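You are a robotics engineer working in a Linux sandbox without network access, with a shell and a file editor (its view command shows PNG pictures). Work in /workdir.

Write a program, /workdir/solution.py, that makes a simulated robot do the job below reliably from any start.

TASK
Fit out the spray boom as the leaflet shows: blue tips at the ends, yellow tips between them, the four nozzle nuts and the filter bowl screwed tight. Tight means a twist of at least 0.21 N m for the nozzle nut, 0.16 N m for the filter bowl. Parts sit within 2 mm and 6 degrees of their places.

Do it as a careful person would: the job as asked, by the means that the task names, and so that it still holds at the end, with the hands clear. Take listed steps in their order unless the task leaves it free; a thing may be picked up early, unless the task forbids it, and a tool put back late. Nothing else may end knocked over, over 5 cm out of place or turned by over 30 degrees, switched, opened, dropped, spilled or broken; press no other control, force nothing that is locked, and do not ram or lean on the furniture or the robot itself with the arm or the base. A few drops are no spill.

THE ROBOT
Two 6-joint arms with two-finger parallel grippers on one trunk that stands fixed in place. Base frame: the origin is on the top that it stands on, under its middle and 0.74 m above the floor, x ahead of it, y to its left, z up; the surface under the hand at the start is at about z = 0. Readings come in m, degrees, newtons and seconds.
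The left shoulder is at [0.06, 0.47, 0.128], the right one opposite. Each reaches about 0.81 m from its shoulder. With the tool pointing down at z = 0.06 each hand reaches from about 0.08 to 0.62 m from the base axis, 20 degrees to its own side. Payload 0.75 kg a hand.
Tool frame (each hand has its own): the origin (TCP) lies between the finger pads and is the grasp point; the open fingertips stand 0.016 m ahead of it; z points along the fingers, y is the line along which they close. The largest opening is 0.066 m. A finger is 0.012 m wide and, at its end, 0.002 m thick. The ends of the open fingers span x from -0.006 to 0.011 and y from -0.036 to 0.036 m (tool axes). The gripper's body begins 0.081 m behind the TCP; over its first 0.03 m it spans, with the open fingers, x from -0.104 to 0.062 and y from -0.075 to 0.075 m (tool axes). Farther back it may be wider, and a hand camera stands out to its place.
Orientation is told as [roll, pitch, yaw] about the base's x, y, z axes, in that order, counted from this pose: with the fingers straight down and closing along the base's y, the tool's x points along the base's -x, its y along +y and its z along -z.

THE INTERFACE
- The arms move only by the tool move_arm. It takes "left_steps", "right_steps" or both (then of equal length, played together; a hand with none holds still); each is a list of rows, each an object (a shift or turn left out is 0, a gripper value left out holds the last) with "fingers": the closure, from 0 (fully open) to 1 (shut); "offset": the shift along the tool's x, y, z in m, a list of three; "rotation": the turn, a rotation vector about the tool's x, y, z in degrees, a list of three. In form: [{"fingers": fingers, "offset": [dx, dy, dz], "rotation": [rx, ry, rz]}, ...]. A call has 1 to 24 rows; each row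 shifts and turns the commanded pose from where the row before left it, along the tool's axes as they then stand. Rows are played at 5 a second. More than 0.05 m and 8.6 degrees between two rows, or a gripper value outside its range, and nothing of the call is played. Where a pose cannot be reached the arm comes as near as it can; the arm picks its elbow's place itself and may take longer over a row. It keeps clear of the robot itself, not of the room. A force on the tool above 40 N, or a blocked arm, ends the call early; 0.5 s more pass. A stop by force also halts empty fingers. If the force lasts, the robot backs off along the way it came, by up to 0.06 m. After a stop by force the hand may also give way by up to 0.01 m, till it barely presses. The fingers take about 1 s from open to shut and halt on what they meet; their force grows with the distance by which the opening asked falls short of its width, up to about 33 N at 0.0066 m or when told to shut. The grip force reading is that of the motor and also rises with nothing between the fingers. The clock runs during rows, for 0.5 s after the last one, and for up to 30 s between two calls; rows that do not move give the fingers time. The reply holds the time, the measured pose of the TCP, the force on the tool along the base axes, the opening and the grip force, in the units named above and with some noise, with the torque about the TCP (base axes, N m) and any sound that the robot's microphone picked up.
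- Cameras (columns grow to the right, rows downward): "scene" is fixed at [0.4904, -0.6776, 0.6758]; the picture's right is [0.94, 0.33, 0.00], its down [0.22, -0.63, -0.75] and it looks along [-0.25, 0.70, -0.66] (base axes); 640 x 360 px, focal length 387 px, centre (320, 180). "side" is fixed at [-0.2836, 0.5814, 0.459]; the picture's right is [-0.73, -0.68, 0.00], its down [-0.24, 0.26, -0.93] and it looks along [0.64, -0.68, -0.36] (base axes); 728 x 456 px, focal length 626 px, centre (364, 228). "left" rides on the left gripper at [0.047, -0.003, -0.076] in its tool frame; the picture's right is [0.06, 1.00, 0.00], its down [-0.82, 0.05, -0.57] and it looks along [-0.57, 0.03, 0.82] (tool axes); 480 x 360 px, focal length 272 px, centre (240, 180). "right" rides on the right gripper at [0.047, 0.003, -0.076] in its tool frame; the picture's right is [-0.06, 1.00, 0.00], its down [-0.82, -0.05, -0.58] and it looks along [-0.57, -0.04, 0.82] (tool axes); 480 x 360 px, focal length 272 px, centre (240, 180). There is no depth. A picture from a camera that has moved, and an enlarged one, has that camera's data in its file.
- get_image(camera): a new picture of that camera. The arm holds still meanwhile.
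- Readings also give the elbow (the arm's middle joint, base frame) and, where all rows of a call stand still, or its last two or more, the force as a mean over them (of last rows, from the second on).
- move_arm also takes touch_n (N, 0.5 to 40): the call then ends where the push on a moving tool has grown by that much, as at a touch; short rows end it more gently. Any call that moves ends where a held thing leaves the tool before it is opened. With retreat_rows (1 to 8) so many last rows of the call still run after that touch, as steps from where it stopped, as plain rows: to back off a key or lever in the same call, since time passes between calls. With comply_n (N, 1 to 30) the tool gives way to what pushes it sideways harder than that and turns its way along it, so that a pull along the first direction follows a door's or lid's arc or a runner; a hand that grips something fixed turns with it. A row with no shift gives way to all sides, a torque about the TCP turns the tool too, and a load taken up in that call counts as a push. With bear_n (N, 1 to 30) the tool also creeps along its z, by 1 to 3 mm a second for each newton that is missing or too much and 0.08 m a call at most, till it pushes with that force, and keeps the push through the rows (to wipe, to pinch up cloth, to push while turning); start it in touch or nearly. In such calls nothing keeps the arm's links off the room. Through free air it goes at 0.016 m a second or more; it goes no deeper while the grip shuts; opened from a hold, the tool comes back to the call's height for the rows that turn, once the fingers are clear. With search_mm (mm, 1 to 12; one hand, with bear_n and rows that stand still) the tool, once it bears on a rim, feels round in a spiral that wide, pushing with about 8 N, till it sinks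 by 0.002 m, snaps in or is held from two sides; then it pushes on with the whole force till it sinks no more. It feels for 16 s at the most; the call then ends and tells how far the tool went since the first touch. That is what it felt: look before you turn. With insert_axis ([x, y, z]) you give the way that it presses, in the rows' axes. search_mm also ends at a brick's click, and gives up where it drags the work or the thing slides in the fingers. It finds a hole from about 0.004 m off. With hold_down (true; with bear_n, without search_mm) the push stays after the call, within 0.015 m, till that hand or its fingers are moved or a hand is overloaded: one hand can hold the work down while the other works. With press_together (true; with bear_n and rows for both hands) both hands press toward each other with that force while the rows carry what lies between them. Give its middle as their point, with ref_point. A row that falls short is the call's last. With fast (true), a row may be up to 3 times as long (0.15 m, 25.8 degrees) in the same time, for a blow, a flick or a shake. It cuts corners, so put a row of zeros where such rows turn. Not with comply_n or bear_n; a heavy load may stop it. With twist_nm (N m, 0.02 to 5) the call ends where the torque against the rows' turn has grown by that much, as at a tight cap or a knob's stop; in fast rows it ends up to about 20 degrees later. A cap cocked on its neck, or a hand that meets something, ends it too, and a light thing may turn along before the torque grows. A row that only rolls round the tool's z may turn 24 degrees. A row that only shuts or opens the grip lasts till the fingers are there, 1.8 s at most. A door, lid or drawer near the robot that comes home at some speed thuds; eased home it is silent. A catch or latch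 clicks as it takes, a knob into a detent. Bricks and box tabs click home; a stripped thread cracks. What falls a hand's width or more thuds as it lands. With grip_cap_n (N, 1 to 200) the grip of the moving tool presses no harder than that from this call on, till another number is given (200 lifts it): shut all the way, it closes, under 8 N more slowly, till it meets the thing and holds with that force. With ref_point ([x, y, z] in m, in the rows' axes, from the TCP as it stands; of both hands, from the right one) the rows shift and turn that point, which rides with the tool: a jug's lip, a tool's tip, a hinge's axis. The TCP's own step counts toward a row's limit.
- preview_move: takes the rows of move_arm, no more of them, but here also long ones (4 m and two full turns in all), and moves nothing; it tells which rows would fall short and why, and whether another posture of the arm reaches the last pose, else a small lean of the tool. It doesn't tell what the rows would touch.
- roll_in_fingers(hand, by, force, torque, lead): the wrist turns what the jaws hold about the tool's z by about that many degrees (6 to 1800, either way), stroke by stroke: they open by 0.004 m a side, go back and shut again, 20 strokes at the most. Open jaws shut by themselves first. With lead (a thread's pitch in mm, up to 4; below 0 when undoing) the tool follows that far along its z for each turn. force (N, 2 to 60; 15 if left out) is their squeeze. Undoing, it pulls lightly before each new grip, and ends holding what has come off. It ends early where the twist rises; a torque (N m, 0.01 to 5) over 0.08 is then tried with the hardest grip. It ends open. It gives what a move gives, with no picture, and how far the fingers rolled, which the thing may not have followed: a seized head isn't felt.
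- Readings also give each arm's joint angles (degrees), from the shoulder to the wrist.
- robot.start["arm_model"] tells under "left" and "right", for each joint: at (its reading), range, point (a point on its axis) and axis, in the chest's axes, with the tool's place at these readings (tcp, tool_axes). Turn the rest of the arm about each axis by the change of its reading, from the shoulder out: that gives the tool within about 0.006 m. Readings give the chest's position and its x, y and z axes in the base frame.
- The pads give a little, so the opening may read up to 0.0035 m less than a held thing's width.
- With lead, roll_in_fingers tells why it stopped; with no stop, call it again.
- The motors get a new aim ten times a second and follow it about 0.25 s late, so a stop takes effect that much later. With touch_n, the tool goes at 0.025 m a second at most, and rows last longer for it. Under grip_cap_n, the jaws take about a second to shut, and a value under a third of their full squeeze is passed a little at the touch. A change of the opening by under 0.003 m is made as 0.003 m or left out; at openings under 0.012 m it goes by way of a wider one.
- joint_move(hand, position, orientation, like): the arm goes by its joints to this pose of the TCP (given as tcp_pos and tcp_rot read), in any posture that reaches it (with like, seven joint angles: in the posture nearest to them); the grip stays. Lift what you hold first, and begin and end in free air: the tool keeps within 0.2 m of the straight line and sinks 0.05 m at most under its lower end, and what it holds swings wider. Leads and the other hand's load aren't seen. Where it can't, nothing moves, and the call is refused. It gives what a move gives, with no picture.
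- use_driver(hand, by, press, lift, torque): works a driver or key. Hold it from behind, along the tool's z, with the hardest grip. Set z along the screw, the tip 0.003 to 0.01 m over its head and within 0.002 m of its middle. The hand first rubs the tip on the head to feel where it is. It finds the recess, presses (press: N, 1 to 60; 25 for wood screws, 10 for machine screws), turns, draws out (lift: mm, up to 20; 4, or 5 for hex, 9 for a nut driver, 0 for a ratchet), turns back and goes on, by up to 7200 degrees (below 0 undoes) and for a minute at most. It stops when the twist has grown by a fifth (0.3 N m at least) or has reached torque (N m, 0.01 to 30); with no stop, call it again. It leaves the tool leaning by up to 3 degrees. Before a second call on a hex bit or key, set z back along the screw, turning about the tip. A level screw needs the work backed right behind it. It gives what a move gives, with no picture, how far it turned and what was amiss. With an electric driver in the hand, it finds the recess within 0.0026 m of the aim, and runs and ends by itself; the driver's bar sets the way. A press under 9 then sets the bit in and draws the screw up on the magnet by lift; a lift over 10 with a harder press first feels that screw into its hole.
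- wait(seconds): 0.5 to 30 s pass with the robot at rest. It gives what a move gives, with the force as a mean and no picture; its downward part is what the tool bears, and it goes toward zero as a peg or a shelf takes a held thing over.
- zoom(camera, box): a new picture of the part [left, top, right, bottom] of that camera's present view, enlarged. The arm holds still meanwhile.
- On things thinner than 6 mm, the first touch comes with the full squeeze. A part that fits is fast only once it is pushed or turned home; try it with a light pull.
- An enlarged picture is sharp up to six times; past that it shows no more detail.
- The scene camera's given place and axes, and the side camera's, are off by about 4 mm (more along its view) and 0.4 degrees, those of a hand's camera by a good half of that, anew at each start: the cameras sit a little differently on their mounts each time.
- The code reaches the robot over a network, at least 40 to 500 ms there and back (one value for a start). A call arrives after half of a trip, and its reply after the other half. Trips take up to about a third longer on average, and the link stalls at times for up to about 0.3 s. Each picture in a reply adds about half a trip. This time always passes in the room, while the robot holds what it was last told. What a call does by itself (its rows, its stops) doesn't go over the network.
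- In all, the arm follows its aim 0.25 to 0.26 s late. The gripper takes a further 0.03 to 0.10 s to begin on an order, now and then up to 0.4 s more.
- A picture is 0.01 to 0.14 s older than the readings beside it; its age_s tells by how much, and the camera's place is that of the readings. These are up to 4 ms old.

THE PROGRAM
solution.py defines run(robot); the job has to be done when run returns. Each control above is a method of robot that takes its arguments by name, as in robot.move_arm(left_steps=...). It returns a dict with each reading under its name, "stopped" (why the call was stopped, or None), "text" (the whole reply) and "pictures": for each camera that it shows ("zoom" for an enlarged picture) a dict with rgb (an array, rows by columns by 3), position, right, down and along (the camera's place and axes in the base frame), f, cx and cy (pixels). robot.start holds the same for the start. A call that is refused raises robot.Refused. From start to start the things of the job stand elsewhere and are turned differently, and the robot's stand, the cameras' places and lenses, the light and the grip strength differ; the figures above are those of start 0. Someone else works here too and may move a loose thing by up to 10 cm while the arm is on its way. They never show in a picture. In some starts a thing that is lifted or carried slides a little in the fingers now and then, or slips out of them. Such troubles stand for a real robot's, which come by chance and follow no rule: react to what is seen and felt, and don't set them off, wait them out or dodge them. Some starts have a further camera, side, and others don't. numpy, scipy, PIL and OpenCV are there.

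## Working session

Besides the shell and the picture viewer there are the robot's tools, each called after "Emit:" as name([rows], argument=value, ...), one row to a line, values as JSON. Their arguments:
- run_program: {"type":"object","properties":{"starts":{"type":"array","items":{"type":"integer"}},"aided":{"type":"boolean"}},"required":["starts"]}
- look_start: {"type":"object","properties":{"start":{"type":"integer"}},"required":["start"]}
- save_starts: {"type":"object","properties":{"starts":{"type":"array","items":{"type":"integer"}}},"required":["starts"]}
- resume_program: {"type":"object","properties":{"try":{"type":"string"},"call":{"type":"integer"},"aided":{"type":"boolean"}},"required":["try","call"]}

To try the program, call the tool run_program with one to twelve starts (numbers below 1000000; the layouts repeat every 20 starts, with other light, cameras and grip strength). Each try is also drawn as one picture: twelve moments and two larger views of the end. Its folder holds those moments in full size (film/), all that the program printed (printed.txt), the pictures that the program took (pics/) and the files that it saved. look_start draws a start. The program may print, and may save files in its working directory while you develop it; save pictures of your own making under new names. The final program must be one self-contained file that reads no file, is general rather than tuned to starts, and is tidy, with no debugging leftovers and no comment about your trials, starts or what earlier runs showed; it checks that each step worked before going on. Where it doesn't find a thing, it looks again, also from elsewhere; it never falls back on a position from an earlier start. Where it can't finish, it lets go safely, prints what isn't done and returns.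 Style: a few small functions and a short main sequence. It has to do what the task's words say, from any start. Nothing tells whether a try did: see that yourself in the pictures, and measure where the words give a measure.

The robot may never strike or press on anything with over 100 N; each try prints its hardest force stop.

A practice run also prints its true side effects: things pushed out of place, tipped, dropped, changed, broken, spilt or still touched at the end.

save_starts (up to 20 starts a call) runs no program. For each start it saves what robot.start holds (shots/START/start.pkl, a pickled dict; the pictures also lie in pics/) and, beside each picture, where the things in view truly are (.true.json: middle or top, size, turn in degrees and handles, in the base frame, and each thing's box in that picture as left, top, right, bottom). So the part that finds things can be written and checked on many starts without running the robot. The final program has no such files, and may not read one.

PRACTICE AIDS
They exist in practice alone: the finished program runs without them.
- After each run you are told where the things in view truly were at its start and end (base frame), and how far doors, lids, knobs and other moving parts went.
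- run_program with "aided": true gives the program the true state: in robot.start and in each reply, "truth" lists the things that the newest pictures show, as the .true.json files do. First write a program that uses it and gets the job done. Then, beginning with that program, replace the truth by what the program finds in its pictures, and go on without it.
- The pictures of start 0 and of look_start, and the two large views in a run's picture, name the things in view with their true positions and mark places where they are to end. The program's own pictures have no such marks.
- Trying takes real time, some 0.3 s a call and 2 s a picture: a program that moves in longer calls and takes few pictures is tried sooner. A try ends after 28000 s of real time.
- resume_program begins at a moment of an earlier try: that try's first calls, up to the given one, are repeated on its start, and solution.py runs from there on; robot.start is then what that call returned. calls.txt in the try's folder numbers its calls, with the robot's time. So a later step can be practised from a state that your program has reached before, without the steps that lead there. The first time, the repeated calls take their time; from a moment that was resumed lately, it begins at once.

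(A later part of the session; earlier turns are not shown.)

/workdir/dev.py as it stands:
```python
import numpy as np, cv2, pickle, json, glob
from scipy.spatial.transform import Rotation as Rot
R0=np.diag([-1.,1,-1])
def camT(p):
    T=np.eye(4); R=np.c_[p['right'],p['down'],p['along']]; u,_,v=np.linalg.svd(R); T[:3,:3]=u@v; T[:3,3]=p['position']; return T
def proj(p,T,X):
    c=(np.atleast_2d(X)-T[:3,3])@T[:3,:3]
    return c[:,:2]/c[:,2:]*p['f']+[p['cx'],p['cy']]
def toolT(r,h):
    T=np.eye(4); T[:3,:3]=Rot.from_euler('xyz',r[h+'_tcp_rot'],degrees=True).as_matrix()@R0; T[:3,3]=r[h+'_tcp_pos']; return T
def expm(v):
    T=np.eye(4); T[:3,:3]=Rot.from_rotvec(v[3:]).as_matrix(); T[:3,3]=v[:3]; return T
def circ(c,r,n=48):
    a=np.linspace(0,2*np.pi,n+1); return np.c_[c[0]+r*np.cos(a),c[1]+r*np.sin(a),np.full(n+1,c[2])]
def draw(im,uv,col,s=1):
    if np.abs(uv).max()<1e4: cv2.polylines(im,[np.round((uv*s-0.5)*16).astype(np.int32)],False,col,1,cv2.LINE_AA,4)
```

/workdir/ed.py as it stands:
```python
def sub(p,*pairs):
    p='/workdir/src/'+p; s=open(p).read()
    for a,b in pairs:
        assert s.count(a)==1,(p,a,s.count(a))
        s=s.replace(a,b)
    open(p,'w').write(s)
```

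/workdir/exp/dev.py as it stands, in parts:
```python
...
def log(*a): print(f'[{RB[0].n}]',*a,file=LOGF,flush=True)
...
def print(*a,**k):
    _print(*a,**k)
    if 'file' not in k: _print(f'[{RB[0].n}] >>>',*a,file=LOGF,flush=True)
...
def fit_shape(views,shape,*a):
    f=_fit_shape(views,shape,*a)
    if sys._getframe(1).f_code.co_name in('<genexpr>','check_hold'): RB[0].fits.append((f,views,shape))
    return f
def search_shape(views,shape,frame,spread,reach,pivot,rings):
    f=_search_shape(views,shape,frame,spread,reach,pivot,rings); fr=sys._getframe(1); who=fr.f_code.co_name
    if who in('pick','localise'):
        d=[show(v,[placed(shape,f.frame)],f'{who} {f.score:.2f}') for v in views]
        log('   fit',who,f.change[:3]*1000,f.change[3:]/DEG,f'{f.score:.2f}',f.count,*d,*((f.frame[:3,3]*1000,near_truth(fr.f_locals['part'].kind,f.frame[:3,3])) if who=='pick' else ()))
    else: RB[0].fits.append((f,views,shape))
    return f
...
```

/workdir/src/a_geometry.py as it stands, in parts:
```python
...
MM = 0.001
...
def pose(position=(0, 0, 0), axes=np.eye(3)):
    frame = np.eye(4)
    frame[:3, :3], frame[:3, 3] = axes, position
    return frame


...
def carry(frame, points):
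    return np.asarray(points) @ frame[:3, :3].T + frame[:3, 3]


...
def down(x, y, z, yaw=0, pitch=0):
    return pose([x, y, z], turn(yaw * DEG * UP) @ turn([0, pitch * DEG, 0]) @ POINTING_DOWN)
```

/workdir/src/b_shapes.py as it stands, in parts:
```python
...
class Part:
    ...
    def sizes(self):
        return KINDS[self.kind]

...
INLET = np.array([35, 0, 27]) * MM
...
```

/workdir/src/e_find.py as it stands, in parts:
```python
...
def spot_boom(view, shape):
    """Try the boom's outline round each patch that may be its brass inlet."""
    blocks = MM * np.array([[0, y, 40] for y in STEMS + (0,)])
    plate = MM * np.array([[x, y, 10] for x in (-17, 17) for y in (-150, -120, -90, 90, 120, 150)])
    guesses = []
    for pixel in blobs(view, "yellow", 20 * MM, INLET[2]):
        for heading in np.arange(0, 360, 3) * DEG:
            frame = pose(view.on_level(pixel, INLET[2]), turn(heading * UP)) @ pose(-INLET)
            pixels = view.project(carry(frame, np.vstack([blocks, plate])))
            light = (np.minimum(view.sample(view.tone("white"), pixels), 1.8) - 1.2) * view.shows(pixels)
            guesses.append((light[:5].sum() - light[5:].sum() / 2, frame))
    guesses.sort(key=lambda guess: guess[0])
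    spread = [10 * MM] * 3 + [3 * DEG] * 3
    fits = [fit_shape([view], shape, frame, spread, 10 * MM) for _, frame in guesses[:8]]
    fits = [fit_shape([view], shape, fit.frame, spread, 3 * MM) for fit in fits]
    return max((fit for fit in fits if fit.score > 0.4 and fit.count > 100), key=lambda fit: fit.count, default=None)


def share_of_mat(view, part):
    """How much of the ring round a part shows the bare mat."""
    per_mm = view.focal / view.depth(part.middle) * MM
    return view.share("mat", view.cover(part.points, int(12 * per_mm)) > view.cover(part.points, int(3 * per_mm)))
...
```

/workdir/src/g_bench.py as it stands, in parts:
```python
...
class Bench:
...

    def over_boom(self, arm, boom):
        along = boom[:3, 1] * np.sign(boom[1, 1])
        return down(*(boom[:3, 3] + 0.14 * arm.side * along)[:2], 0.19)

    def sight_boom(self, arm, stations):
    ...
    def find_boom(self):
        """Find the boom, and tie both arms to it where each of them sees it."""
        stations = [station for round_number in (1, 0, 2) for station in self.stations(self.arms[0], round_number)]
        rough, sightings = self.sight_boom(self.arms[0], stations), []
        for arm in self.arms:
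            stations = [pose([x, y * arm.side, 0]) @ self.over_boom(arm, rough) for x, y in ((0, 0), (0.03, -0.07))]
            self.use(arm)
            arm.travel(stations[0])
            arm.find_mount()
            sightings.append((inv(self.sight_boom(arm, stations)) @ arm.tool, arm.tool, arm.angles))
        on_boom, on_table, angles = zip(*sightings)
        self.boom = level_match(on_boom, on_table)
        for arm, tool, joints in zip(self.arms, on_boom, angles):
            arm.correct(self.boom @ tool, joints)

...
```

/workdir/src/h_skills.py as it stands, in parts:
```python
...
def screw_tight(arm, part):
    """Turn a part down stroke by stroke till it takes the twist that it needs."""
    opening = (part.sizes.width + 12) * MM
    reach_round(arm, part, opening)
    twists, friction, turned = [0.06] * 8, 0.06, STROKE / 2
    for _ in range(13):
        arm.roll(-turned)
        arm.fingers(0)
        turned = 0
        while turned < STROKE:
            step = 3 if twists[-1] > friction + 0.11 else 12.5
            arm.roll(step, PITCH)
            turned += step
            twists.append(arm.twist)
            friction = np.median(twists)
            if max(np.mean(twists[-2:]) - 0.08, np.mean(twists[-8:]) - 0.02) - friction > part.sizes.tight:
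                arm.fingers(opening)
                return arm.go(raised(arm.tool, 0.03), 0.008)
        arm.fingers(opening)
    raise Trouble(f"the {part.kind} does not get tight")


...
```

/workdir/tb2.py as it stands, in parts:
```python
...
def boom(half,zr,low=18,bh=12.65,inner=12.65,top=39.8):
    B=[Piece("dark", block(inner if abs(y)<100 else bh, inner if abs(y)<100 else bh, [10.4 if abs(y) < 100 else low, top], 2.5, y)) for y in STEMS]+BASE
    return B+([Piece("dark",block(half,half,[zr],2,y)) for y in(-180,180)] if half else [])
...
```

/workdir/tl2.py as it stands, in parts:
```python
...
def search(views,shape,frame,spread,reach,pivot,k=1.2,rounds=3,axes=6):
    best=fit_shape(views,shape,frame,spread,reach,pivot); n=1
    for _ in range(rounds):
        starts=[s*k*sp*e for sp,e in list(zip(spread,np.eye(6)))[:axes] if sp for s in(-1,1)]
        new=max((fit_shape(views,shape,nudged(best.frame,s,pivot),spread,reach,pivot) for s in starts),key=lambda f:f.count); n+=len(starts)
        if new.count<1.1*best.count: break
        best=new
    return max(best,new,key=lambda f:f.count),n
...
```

```bash
cd /workdir; cat src/f_plan.py; cat exp/dev.py | head -120
```

```text
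# ---------------------------------------------------------------- planning

LEVEL = 6 * MM
MAST = [lathe((55, 0), (55, 110)), lathe((30, 0), (30, 270)) - [0.015, 0, 0]]
LEANS = np.arange(-180, 180, 10)
SPINS = np.arange(-180, 180, 15)
PAD = 10 * MM
SPOTS = np.array([pose([x, y, 0]) for x in np.arange(0.1, 0.43, 0.025) for y in np.arange(-0.2, 0.21, 0.025)])

Move = namedtuple("Move", "cost arm part grip put")


class Room:
    """How far each place is from the nearest thing that stands as high."""

    def __init__(self, ground, solids):
        heights = ground.copy()
        for points in solids:
            hull = cv2.convexHull(np.int32(cell_of(points)[::-1]).T.copy())
            heights = np.maximum(heights, points[:, 2].max() * cv2.fillConvexPoly(np.zeros(heights.shape), hull, 1))
        self.gaps = CELL * np.array([cv2.distanceTransform(np.uint8(heights <= level), cv2.DIST_L2, 3).clip(0, 99)
                                     for level in np.arange(0, 0.28, LEVEL)])

    def gap(self, points):
        level = np.clip(points[..., 2] / LEVEL, 0, len(self.gaps) - 1).astype(int)
        return self.gaps[(level,) + cell_of(points)]

    def clutter(self, tools, opening):
        """The cost of each pose: it grows as the hand comes near things, and steeply if it would touch one."""
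        fingers = finger_pair(np.vstack([FINGERTIP[2:], FINGERTIP[2:4] / 2 + FINGERTIP[4:] / 2, FINGER_ROOT[1:3]]), opening)
        corners = np.vstack(fingers + [HAND])
        points = corners @ tools[..., :3, :3].swapaxes(-1, -2) + tools[..., None, :3, 3]
        gaps = self.gap(points) * (points[..., 2] > np.where(corners[:, 2] > 0.01, -5 * MM, 0))
        nearness = np.exp(-gaps / np.clip(5 * MM - 0.06 * corners[:, 2], 0, 12 * MM))
        return (nearness + 5 * nearness ** 3).sum(-1)


def straddle(kind):
    """The fingers' opening for going down round a part."""
    return (KINDS[kind].width + 18) * MM


@cache
def grips(kind):
    """The tool's poses in a part's frame, for each lean against its axis and each spin about it."""
    return np.array([[pose(KINDS[kind].pinch * MM * UP, turn(spin * DEG * UP) @ turn([0, lean * DEG, 0]))
                      @ pose(PAD * UP, POINTING_DOWN) for spin in SPINS] for lean in LEANS])


def grip_costs(room, arm, part, shifts):
    """The cost of holding a part, by its shift, the lean and the spin."""
    tools = part.frame @ grips(part.kind)
    usable = (np.abs(tools[..., 2, 1]) < 0.1) & (tools[..., 2, 2] < -0.45)
    tools = shifts[:, None] @ tools[usable]
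    cost = arm.chain.strain(tools) + arm.chain.strain(pose(0.035 * UP) @ tools)
    cost += np.radians(degrees_between(tools[..., :3, 2], -UP)) + 0.2 * (1 + tools[..., 0, 0])
    cost[np.isfinite(cost)] += room.clutter(tools[np.isfinite(cost)], straddle(part.kind))
    costs = np.full((len(shifts),) + usable.shape, np.inf, np.float32)
    costs[:, usable] = cost
    return costs


def seat_strain(arm, kind, seat):
    sizes = KINDS[kind]
    return arm.chain.strain(down(*seat[:2, 3], (sizes.meets + sizes.pinch + 20) * MM + PAD))


def plan_relays(room, arms, kind, direct):
    """For each arm and lean: the cost still to come once a part is held so, and where to put it down.

    Putting a part down and taking it again passes it to the other arm, or stands it up.
    """
    rests = [Part(kind, resting(kind, tilt, heading)) for tilt, heading in attitudes(kind, 15)]
    ends = np.array([[carry(rest.frame, [0, 0, 0]), rest.middle] for rest in rests]) * [1, 1, 0]
    gaps = room.gap(ends[:, None] + SPOTS[:, None, :3, 3]).min(-1) - KINDS[kind].width * MM / 2
    crowding = np.where(gaps > 6 * MM, 2 + 4 * np.exp(-gaps / (8 * MM)), np.inf)
    costs = np.array([[grip_costs(room, arm, rest, SPOTS) for rest in rests] for arm in arms])
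    least, to_come = costs.min(-1), direct
    for _ in range(3):
        resting_cost = (least + to_come[:, None, None]).min(axis=(0, 3)) + crowding
        puts = least + resting_cost[..., None]
        to_come = np.minimum(direct, puts.min(axis=(1, 2)))

    def where(arm, lean):
        rest, spot = np.unravel_index(puts[arm, ..., lean].argmin(), crowding.shape)
        frame = SPOTS[spot] @ rests[rest].frame
        return frame, frame @ grips(kind)[lean, costs[arm, rest, spot, lean].argmin()]

    return to_come, where


def plan(bench, kind, seat):
    """The first move of the cheapest way to bring a part of this kind to the seat."""
    direct = np.array([np.where(LEANS == 0, 2 * seat_strain(arm, kind, seat), np.inf) for arm in bench.arms])
    parts = [part for part in bench.loose if part.kind == kind]
    if not parts:
        raise Trouble(f"no loose {kind} is in sight")
    costs = np.array([[grip_costs(room, arm, part, np.eye(4)[None])[0] + 0.5 * norm(gap(arm.tool, part.frame)[:2])
                       for arm in bench.arms] for part in parts for room in [bench.room(without=part)]])
    to_come, where = direct, None
    if (costs + direct[..., None]).min() > 2.5:
        to_come, where = plan_relays(bench.room(), bench.arms, kind, direct)
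    doubt = np.array([15 * max(0.8 - part.merit, 0) for part in parts])
    costs = costs + to_come[..., None] + doubt[:, None, None, None]
    if not np.isfinite(costs.min()):
        raise Trouble(f"no {kind} is within reach")
    part, arm, lean, spin = np.unravel_index(costs.argmin(), costs.shape)
    put = where(arm, lean) if to_come[arm, lean] < direct[arm, lean] else None
    return Move(costs.min(), bench.arms[arm], parts[part], grips(kind)[lean, spin], put)


import re,sys,pickle,traceback,functools
np.set_printoptions(linewidth=200,suppress=True,precision=1)
KN={'tip strainer':'strainer','blue spray tip':'blue tip','yellow spray tip':'yellow tip','red spray tip':'red tip','nozzle nut':'nut','line filter':'filter','filter bowl':'bowl'}
LOGF=open('log.txt','w'); NPIC=[0]; RB=[None]; BN=[None]
def log(*a): print(f'[{RB[0].n}]',*a,file=LOGF,flush=True)
_print=print
def print(*a,**k):
    _print(*a,**k)
    if 'file' not in k: _print(f'[{RB[0].n}] >>>',*a,file=LOGF,flush=True)
def show(view,shapes,txt=''):
    im=(255*(np.clip(view.rgb[:,:,::-1],0,255)/255.)**.7).astype(np.uint8).copy()
    for sh in shapes:
        for u in view.project(outline(view,sh)[0]): cv2.circle(im,tuple(np.round((u-.5)*16).astype(int)),11,(255,0,255),-1,cv2.LINE_AA,4)
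    cv2.putText(im,f'{NPIC[0]} {txt}',(4,28),0,.45,(0,255,255),1)
    cv2.imwrite(f'd{NPIC[0]:03d}.jpg',im); NPIC[0]+=1; return f'd{NPIC[0]-1}'
class Counting:
    def __init__(s,r): s.r=r; s.n=0; s.start=r.start; s.Refused=r.Refused; s.truth=[]; s.last=None; s.keys=set()
    def __getattr__(s,k):
        def f(**kw):
            s.n+=1; r=getattr(s.r,k)(**kw)
            if k=='move_arm':
                s.last=r
                for l in r['text'].splitlines():
                    key=re.sub(r'[-+0-9.]+','',l)[:28]
                    if key not in s.keys or re.search('sound|short|thud|click|hear|crack',l.lower()): s.keys.add(key); log('TEXT',l[:200])
            if r.get('truth'): s.truth=r['truth']
            return r
        return f
def near_truth(kind,p):
    T=[t for t in RB[0].truth if KN.get(t['name'])==kind]
    if not T: return ''
    t=min(T,key=lambda t:norm(np.array(t['centre'])-p)); return f"truth {np.array(t['centre'][:2])*1000} foot {t['foot_top_z'][0]*1000:.0f} tilt {t['tilt']}"
def yp(T): return '%.0f/%.0f/%.0f'%tuple(Rotation.from_matrix(T[:3,:3]@POINTING_DOWN).as_euler('ZYX',degrees=True))
_fit_shape=fit_shape; _search_shape=search_shape
def fit_shape(views,shape,*a):
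    f=_fit_shape(views,shape,*a)
    if sys._getframe(1).f_code.co_name in('<genexpr>','check_hold'): RB[0].fits.append((f,views,shape))
    return f
def search_shape(views,shape,frame,spread,reach,pivot,rings):
    f=_search_shape(views,shape,frame,spread,reach,pivot,rings); fr=sys._getframe(1); who=fr.f_code.co_name
    if who in('pick','localise'):
        d=[show(v,[placed(shape,f.frame)],f'{who} {f.score:.2f}') for v in views]
        log('   fit',who,f.change[:3]*1000,f.change[3:]/DEG,f'{f.score:.2f}',f.count,*d,*((f.frame[:3,3]*1000,near_truth(fr.f_locals['part'].kind,f.frame[:3,3])) if who=='pick' else ()))
    else: RB[0].fits.append((f,views,shape))
    return f
def wrap(name,after=None,before=None,cls=None):
    f=getattr(cls,name) if cls else globals()[name]
    def g(*a,**k):
        if name in('check_hold','part_on_seat'): RB[0].fits=[]
        b=before(*a,**k) if before else None
        try: r=f(*a,**k)
        except Trouble:
            if name=='check_hold': after(None,b,*a,**k)
            raise
        if after: after(r,b,*a,**k)
        return r
    setattr(cls,name,g) if cls else globals().__setitem__(name,g)
def a_hold(r,b,arm,view,reach):
    (o,v,sh),(n,_,_)=RB[0].fits; h=arm.held.frame
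    log('   hold',h[:3,3]*1000,'axis',h[:2,2]/DEG,'refit',(n.frame-o.frame)[:3,3]*1000,(n.frame-o.frame)[:2,2]/DEG,f'{o.score:.2f}/{o.count} {n.score:.2f}/{n.count} w{arm.opening*1000:.1f}',show(v[0],[placed(sh,h)],'hold'),'est',arm.load.frame[:3,3]*1000,f'{arm.load.tilt:.1f}',near_truth(arm.held.kind,arm.load.middle))
wrap('check_hold',a_hold)
def a_height(r,b,bench,arm,kind,y):
    f,v,sh=max(RB[0].fits,key=lambda t:t[0].count); seat=bench.seat(y)
    log('  height',kind,(f.frame-seat)[:3,3]*1000,f'{f.score:.2f} share {RB[0].share:.2f}',bool(r),show(v[0],[placed(sh,f.frame)],'height'),near_truth(kind,f.frame[:3,3]))
wrap('part_on_seat',a_height)
wrap('sink',lambda r,b,arm,point,target,force,*a:log('   sink',f'{b[0]:.1f}->{carry(arm.tool,point)[2]*1000:.1f} (to {target[2]*1000:.1f})','off',(carry(arm.tool,point)-target)[:2]*1000,f'F {b[1]}->{arm.force} lim {force} bend {arm.bend[2]*1000:.1f} steps {RB[0].n-b[2]}',yp(arm.tool)),lambda arm,point,*a:(carry(arm.tool,point)[2]*1000,arm.force,RB[0].n),Arm)
def a_go(r,b,arm,goal,*a):
    g=gap(arm.tool,arm.chain.drawn_in(goal))
    if norm(g[:3])>.009 or norm(g[3:])>3*DEG: log('   go missed',goal[:3,3]*1000,yp(goal),g[:3]*1000,g[3:]/DEG)
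wrap('go',a_go,None,Arm)
TW=[]
def a_roll(r,b,arm,deg,lead=0):
    if lead: TW.append(f"{'.' if deg<5 else ''}{arm.twist*100:.0f}"+(f"({turn_vector(arm.chain.forward(arm.angles)[0][:3,:3].T@arm.aim[:3,:3])[2]/DEG:.1f})" if arm.twist>.14 else ''))
wrap('roll',a_roll,None,Arm)
def b_fingers(arm,o):
    if TW: log('    twist',*TW,'at',arm.tool[:3,3]*1000,'F',RB[0].last[arm.name+'_wrist_force'],'w',arm.opening,'g',RB[0].last[arm.name+'_gripper_force']); TW.clear()
wrap('fingers',None,b_fingers,Arm)
wrap('plan',lambda m,b,bench,kind,seat:log(' plan',kind,m.arm.name,f'{m.cost:.1f}',m.part.middle*1000,f'tilt {m.part.tilt:.0f} merit {m.part.merit:.2f}',yp(m.part.frame@m.grip),*(('put',m.put[0][:3,3]*1000,yp(m.put[1])) if m.put else ())))
def a_survey(r,b,bench):
    log('survey',len(bench.loose),'; '.join(f'{p.kind} {p.middle[0]*1000:.0f},{p.middle[1]*1000:.0f} {p.merit:.2f}'+(f' t{p.tilt:.0f}' if p.tilt>1 else '') for p in sorted(bench.loose,key=lambda p:p.kind)))
    cv2.imwrite(f'ground{bench.surveys}.png',cv2.applyColorMap(np.uint8(np.sqrt(bench.ground/.27)*255),cv2.COLORMAP_VIRIDIS)[::-1,::-1])
wrap('survey',a_survey,None,Bench)
wrap('find_boom',lambda r,b,bench:log('boom',bench.boom[:3,3]*1000,turn_vector(bench.boom[:3,:3])/DEG,[(a.bias/DEG,a.error[:3]*1000,(a.mount-a.given_mount)[:3,3]*1000) for a in bench.arms]),None,Bench)
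def ckpt(bench,stage,kind,y):
    d=dict(bench.__dict__); d['arms']=[{k:(v.__dict__ if k in('chain','held') and v else v) for k,v in a.__dict__.items() if k!='robot'} for a in bench.arms]
    for k in('loose',): d[k]=[p.__dict__ for p in d[k]]
    pickle.dump((RB[0].n,d),open(f'ck{RB[0].n}.pkl','wb')); log('=====',('','put','secure')[stage],kind,y,'clock',RB[0].last['clock'] if RB[0].last else 0)
wrap('take_step',None,ckpt)
wrap('share',lambda r,b,*a:setattr(RB[0],'share',r),None,View)
wrap('check_tip',lambda r,b,bench,view,y:any('tip' in k and p==y for k,p in bench.fitted()) and log(f'   tipshare {RB[0].share:.2f}'))
wrap('load_offset',lambda r,b,bench,arm,y:log('   offset',(arm.load.frame-bench.seat(y))[:3,3]*1000,f'tilt {arm.load.tilt:.1f}'))
def restore(robot):
    import base64
    robot.n,d=pickle.loads(base64.b64decode(STATE)); b=Bench.__new__(Bench); b.__dict__.update(d); b.arms=[]
    for k in('loose',): setattr(b,k,[Part(**p) for p in d[k]])
    for x in d['arms']:
        a=Arm.__new__(Arm); a.__dict__.update(x); a.chain=Chain.__new__(Chain); a.chain.__dict__.update(x['chain']); a.robot=robot; b.arms.append(a)
    return b
_run=run
def run(robot):
    RB[0]=robot=Counting(robot); robot.fits=[]
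    if 'STATE' in globals():
        b=restore(robot); g=globals(); g['Bench']=lambda r:b
        def once(): del b.survey
        b.survey=once; g['STEPS']=open_steps(b)[:g.get('NSTEPS',99)]
    if 'ONLY' in globals(): globals()['STEPS']=ONLY
    try: _run(robot)
    except Exception: log(traceback.format_exc()); raise
    log('end',robot.last['clock'])
```

```bash
cd /workdir; rm -rf old/src5; cp -r src old/src5; python3 - <<'E'
from ed import sub
sub('e_find.py',("""    fits = [fit_shape([view], shape, fit.frame, spread, 3 * MM) for fit in fits]
    return max((fit for fit in fits if fit.score > 0.4 and fit.count > 100), key=lambda fit: fit.count, default=None)
""","""    fits = [fit_shape([view], shape, fit.frame, spread, 3 * MM) for fit in fits]
    for rough in sorted(fits, key=lambda fit: -fit.count)[:2]:
        fit = search_shape([view], shape, rough.frame, spread, 6 * MM, carry(rough.frame, INLET), 0)
        if fit.score > 0.45 and fit.count > 100:
            return fit
    return None
"""))
sub('g_bench.py',("""    def over_boom(self, arm, boom):
        along = boom[:3, 1] * np.sign(boom[1, 1])
        return down(*(boom[:3, 3] + 0.14 * arm.side * along)[:2], 0.19)
""","""    def over_boom(self, arm, boom, outward=0.14, pitch=0):
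        along = boom[:3, 1] * np.sign(boom[1, 1])
        return down(*(boom[:3, 3] + outward * arm.side * along)[:2], 0.19, 0, pitch)
"""),("""            stations = [pose([x, y * arm.side, 0]) @ self.over_boom(arm, rough) for x, y in ((0, 0), (0.03, -0.07))]
""","""            stations = [self.over_boom(arm, rough, *where) for where in ((0.14, 0), (0.08, 8), (0.08, -8))]
"""))
sub('h_skills.py',("""            if max(np.mean(twists[-2:]) - 0.08, np.mean(twists[-8:]) - 0.02) - friction > part.sizes.tight:
""","""            if max(np.mean(twists[-n:]) - 0.16 / n for n in (2, 4, 8)) - friction > part.sizes.tight:
"""))
E
python3 - <<'E'
# how would the new rule have acted on the recorded twists (would it ever stop earlier than at a real rise)?
import re,glob,numpy as np
for d in sorted(glob.glob('/workdir/runs/03[24]_*')):
    tw=None; out=[]
    for l in open(d+'/log.txt'):
        m=re.search(r'===== secure (nut|bowl)',l)
        if m: kind=m[1]; tw=[.06]*8; done=False
        m=re.search(r'twist (.*) at',l)
        if m and tw is not None:
            xs=[int(re.match(r'\.?(-?\d+)',x)[1])/100 for x in m[1].split()]
            for i,x in enumerate(xs):
                tw.append(x); fr=np.median(tw); T=.21 if kind=='nut' else .16
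                if not done and max(np.mean(tw[-n:])-.16/n for n in(2,4,8))-fr>T:
                    done=True; out.append(f'{kind[0]}:{len(xs)-1-i}'+(str([int(100*t) for t in tw[-4:]]+[int(100*t) for t in xs[i+1:i+4]]) if len(xs)-1-i else ''))
    print(d[-3:],*out)
E
```

```text
240 n:0 n:0 n:0 n:0 b:0
242 n:0 n:0 n:0 n:0 b:0
243 n:0 n:0 n:0 n:0 b:0
247 n:0 n:0 n:0 n:0 b:0
248 n:0 n:0 n:0 n:0 b:0
250
253 n:0 n:7[27, 38, 27, 32, 14, 20, 21] n:1[27, 28, 32, 38, 36] n:0 n:0 b:0
255 n:0 n:0 n:0 n:0 b:0
256 n:0 n:4[28, 32, 34, 32, 30, 18, 23] n:0 n:0 b:0
257 n:0 n:0 n:0 n:0 b:0
258 n:0 n:0 n:0 n:0 b:0
259 n:0 n:0 n:0 n:0 b:0
261 n:0 n:0 n:0 n:0 b:0
262 n:10[25, 31, 30, 39, 28, 13, 18] n:0 n:0 n:0 n:0 b:0
263 n:0 n:0 n:0 n:0 b:0
264 n:0 n:0 n:0 n:0 b:0
265 n:0 n:0 n:0 n:0 b:0
266 n:0 n:0 n:0 n:0 b:0
269 n:0 n:0 n:0 n:0 b:0
270 n:0 n:0 n:0 n:1[26, 34, 27, 35, 38] b:0
271 n:0 n:0 n:0 n:0 b:0
272 n:0 n:0 n:1[33, 32, 32, 38, 42] n:0 b:0
274
275 n:0 n:0 n:0 n:0 b:0
```

```bash
cd /workdir; echo "NSTEPS=1" > /tmp/x.py; python3 build.py src/z_main.py exp/dev.py runs/034_start262/ck993.pkl /tmp/x.py; cat build.py; grep -n "range(2)\|range(25)" solution.py
```

```text
1414 lines
import sys,glob
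s=''.join(open(f).read() for f in sorted(glob.glob('/workdir/src/[a-y]_*.py')))
import base64
for f in sys.argv[1:] or ['/workdir/src/z_main.py']:
    s+='STATE=%r\n'%base64.b64encode(open(f,'rb').read()) if f.endswith('.pkl') else open(f).read()
open('/workdir/solution.py','w').write(s)
compile(s,'solution.py','exec')
print(len(s.splitlines()),'lines')
1292:    for _ in range(25):
```

Emit:
resume_program(try="034_start262", call=993, aided=true)

```text
start 262: the program ran to its end; ended at 1570 s after 27 calls; force stops 0; side effects: none; picture: runs/036_start262/film.png
truly, at the start (base frame, m): tip strainer middle [0.228, -0.073, 0.015], turned -14.0 degrees; blue spray tip middle [0.193, -0.322, 0.016], turned -90.0 degrees; tip strainer middle [0.249, 0.353, 0.015], turned 64.0 degrees; yellow spray tip middle [0.192, -0.226, 0.016], turned -90.0 degrees; tip strainer middle [0.35, 0.004, 0.015], turned -31.0 degrees; yellow spray tip middle [0.236, -0.274, 0.016], turned -88.0 degrees; tip strainer middle [0.275, -0.048, 0.015], turned 8.0 degrees; blue spray tip middle [0.236, -0.226, 0.016], turned -92.0 degrees; line filter middle [0.234, -0.009, 0.021], turned -66.0 degrees; nozzle nut middle [0.303, 0.274, 0.01], turned -15.0 degrees; nozzle nut middle [0.282, 0.143, 0.01], turned 41.0 degrees; nozzle nut middle [0.295, 0.091, 0.01], turned -90.0 degrees; nozzle nut middle [0.343, -0.047, 0.01], turned -1.0 degrees; filter bowl middle [0.295, -0.125, 0.018], turned 142.0 degrees; leaflet middle [0.486, -0.034, 0.133], turned -88.0 degrees; strainer board middle [0.21, 0.14, 0.007], turned -90.0 degrees
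truly, at the end (base frame, m): tip strainer middle [0.105, -0.23, 0.058], turned -23.0 degrees; blue spray tip middle [0.105, 0.13, 0.079], turned -118.0 degrees; tip strainer middle [0.105, 0.13, 0.058], turned 65.0 degrees; yellow spray tip middle [0.105, 0.01, 0.079], turned -88.0 degrees; tip strainer middle [0.105, 0.01, 0.058], turned 20.0 degrees; yellow spray tip middle [0.105, -0.109, 0.079], turned -91.0 degrees; tip strainer middle [0.105, -0.109, 0.058], turned 17.0 degrees; blue spray tip middle [0.105, -0.23, 0.078], turned -84.0 degrees; line filter middle [0.234, -0.009, 0.021], turned -66.0 degrees; nozzle nut middle [0.105, 0.13, 0.075], turned 2.0 degrees; nozzle nut middle [0.105, 0.01, 0.075], turned 75.0 degrees; nozzle nut middle [0.105, -0.11, 0.075], turned -73.0 degrees; nozzle nut middle [0.105, -0.23, 0.069], turned -61.0 degrees; filter bowl middle [0.295, -0.125, 0.018], turned 142.0 degrees; red spray tip middle [0.236, -0.322, 0.016], turned -90.0 degrees; screw tin middle [0.413, 0.464, 0.032], turned -87.0 degrees
The boom is fitted out.
```

```bash
cd /workdir; grep -v TEXT runs/036_start262/log.txt | cut -c1-200; python3 build.py; grep -n -i "debug\|truth\|start [0-9]\|trial\|open(" solution.py; python3 -m pyflakes solution.py 2>&1 | head
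```

```text
[993] ===== secure nut -180 clock 0
[997]    fit localise [2.1 0.5 2.1] [-0.2 -0.   0.9] 0.62 43 d0
[998]    fit localise [-0.2 -0.   0.3] [ 0.   0.1 -0.1] 0.65 69 d1 d2
[998]   height nut [ 4.9 -0.5 60.7] 0.53 share 0.69 True d3 truth [ 112. -231.] foot 58 tilt 8
[1008]    sink 92.8->81.1 (to 81.7) off [0.1 0.3] F 6.6->6.3 lim 6 bend -0.5 steps 8 0/-0/0
[1012]     twist 46(2.9) .38(2.9) at [ 114.7 -230.8   78.3] F [-2.0, 0.9, 3.2] w 0.0276 g 28.4
[1016]    fit localise [-0.6 -0.  -0.8] [ 0.  -0.6  0.2] 0.93 76 d4
[1017]    fit localise [-0.3  0.   0.2] [-0.1 -0.  -0.1] 0.90 105 d5 d6
[1017]   height nut [-0.7 -0.4 58.7] 0.70 share 0.71 True d7 truth [ 105. -230.] foot 59 tilt 0
[1020] >>> The boom is fitted out.
[1020] end 1570.0
1303 lines
python3.13: No module named pyflakes
```

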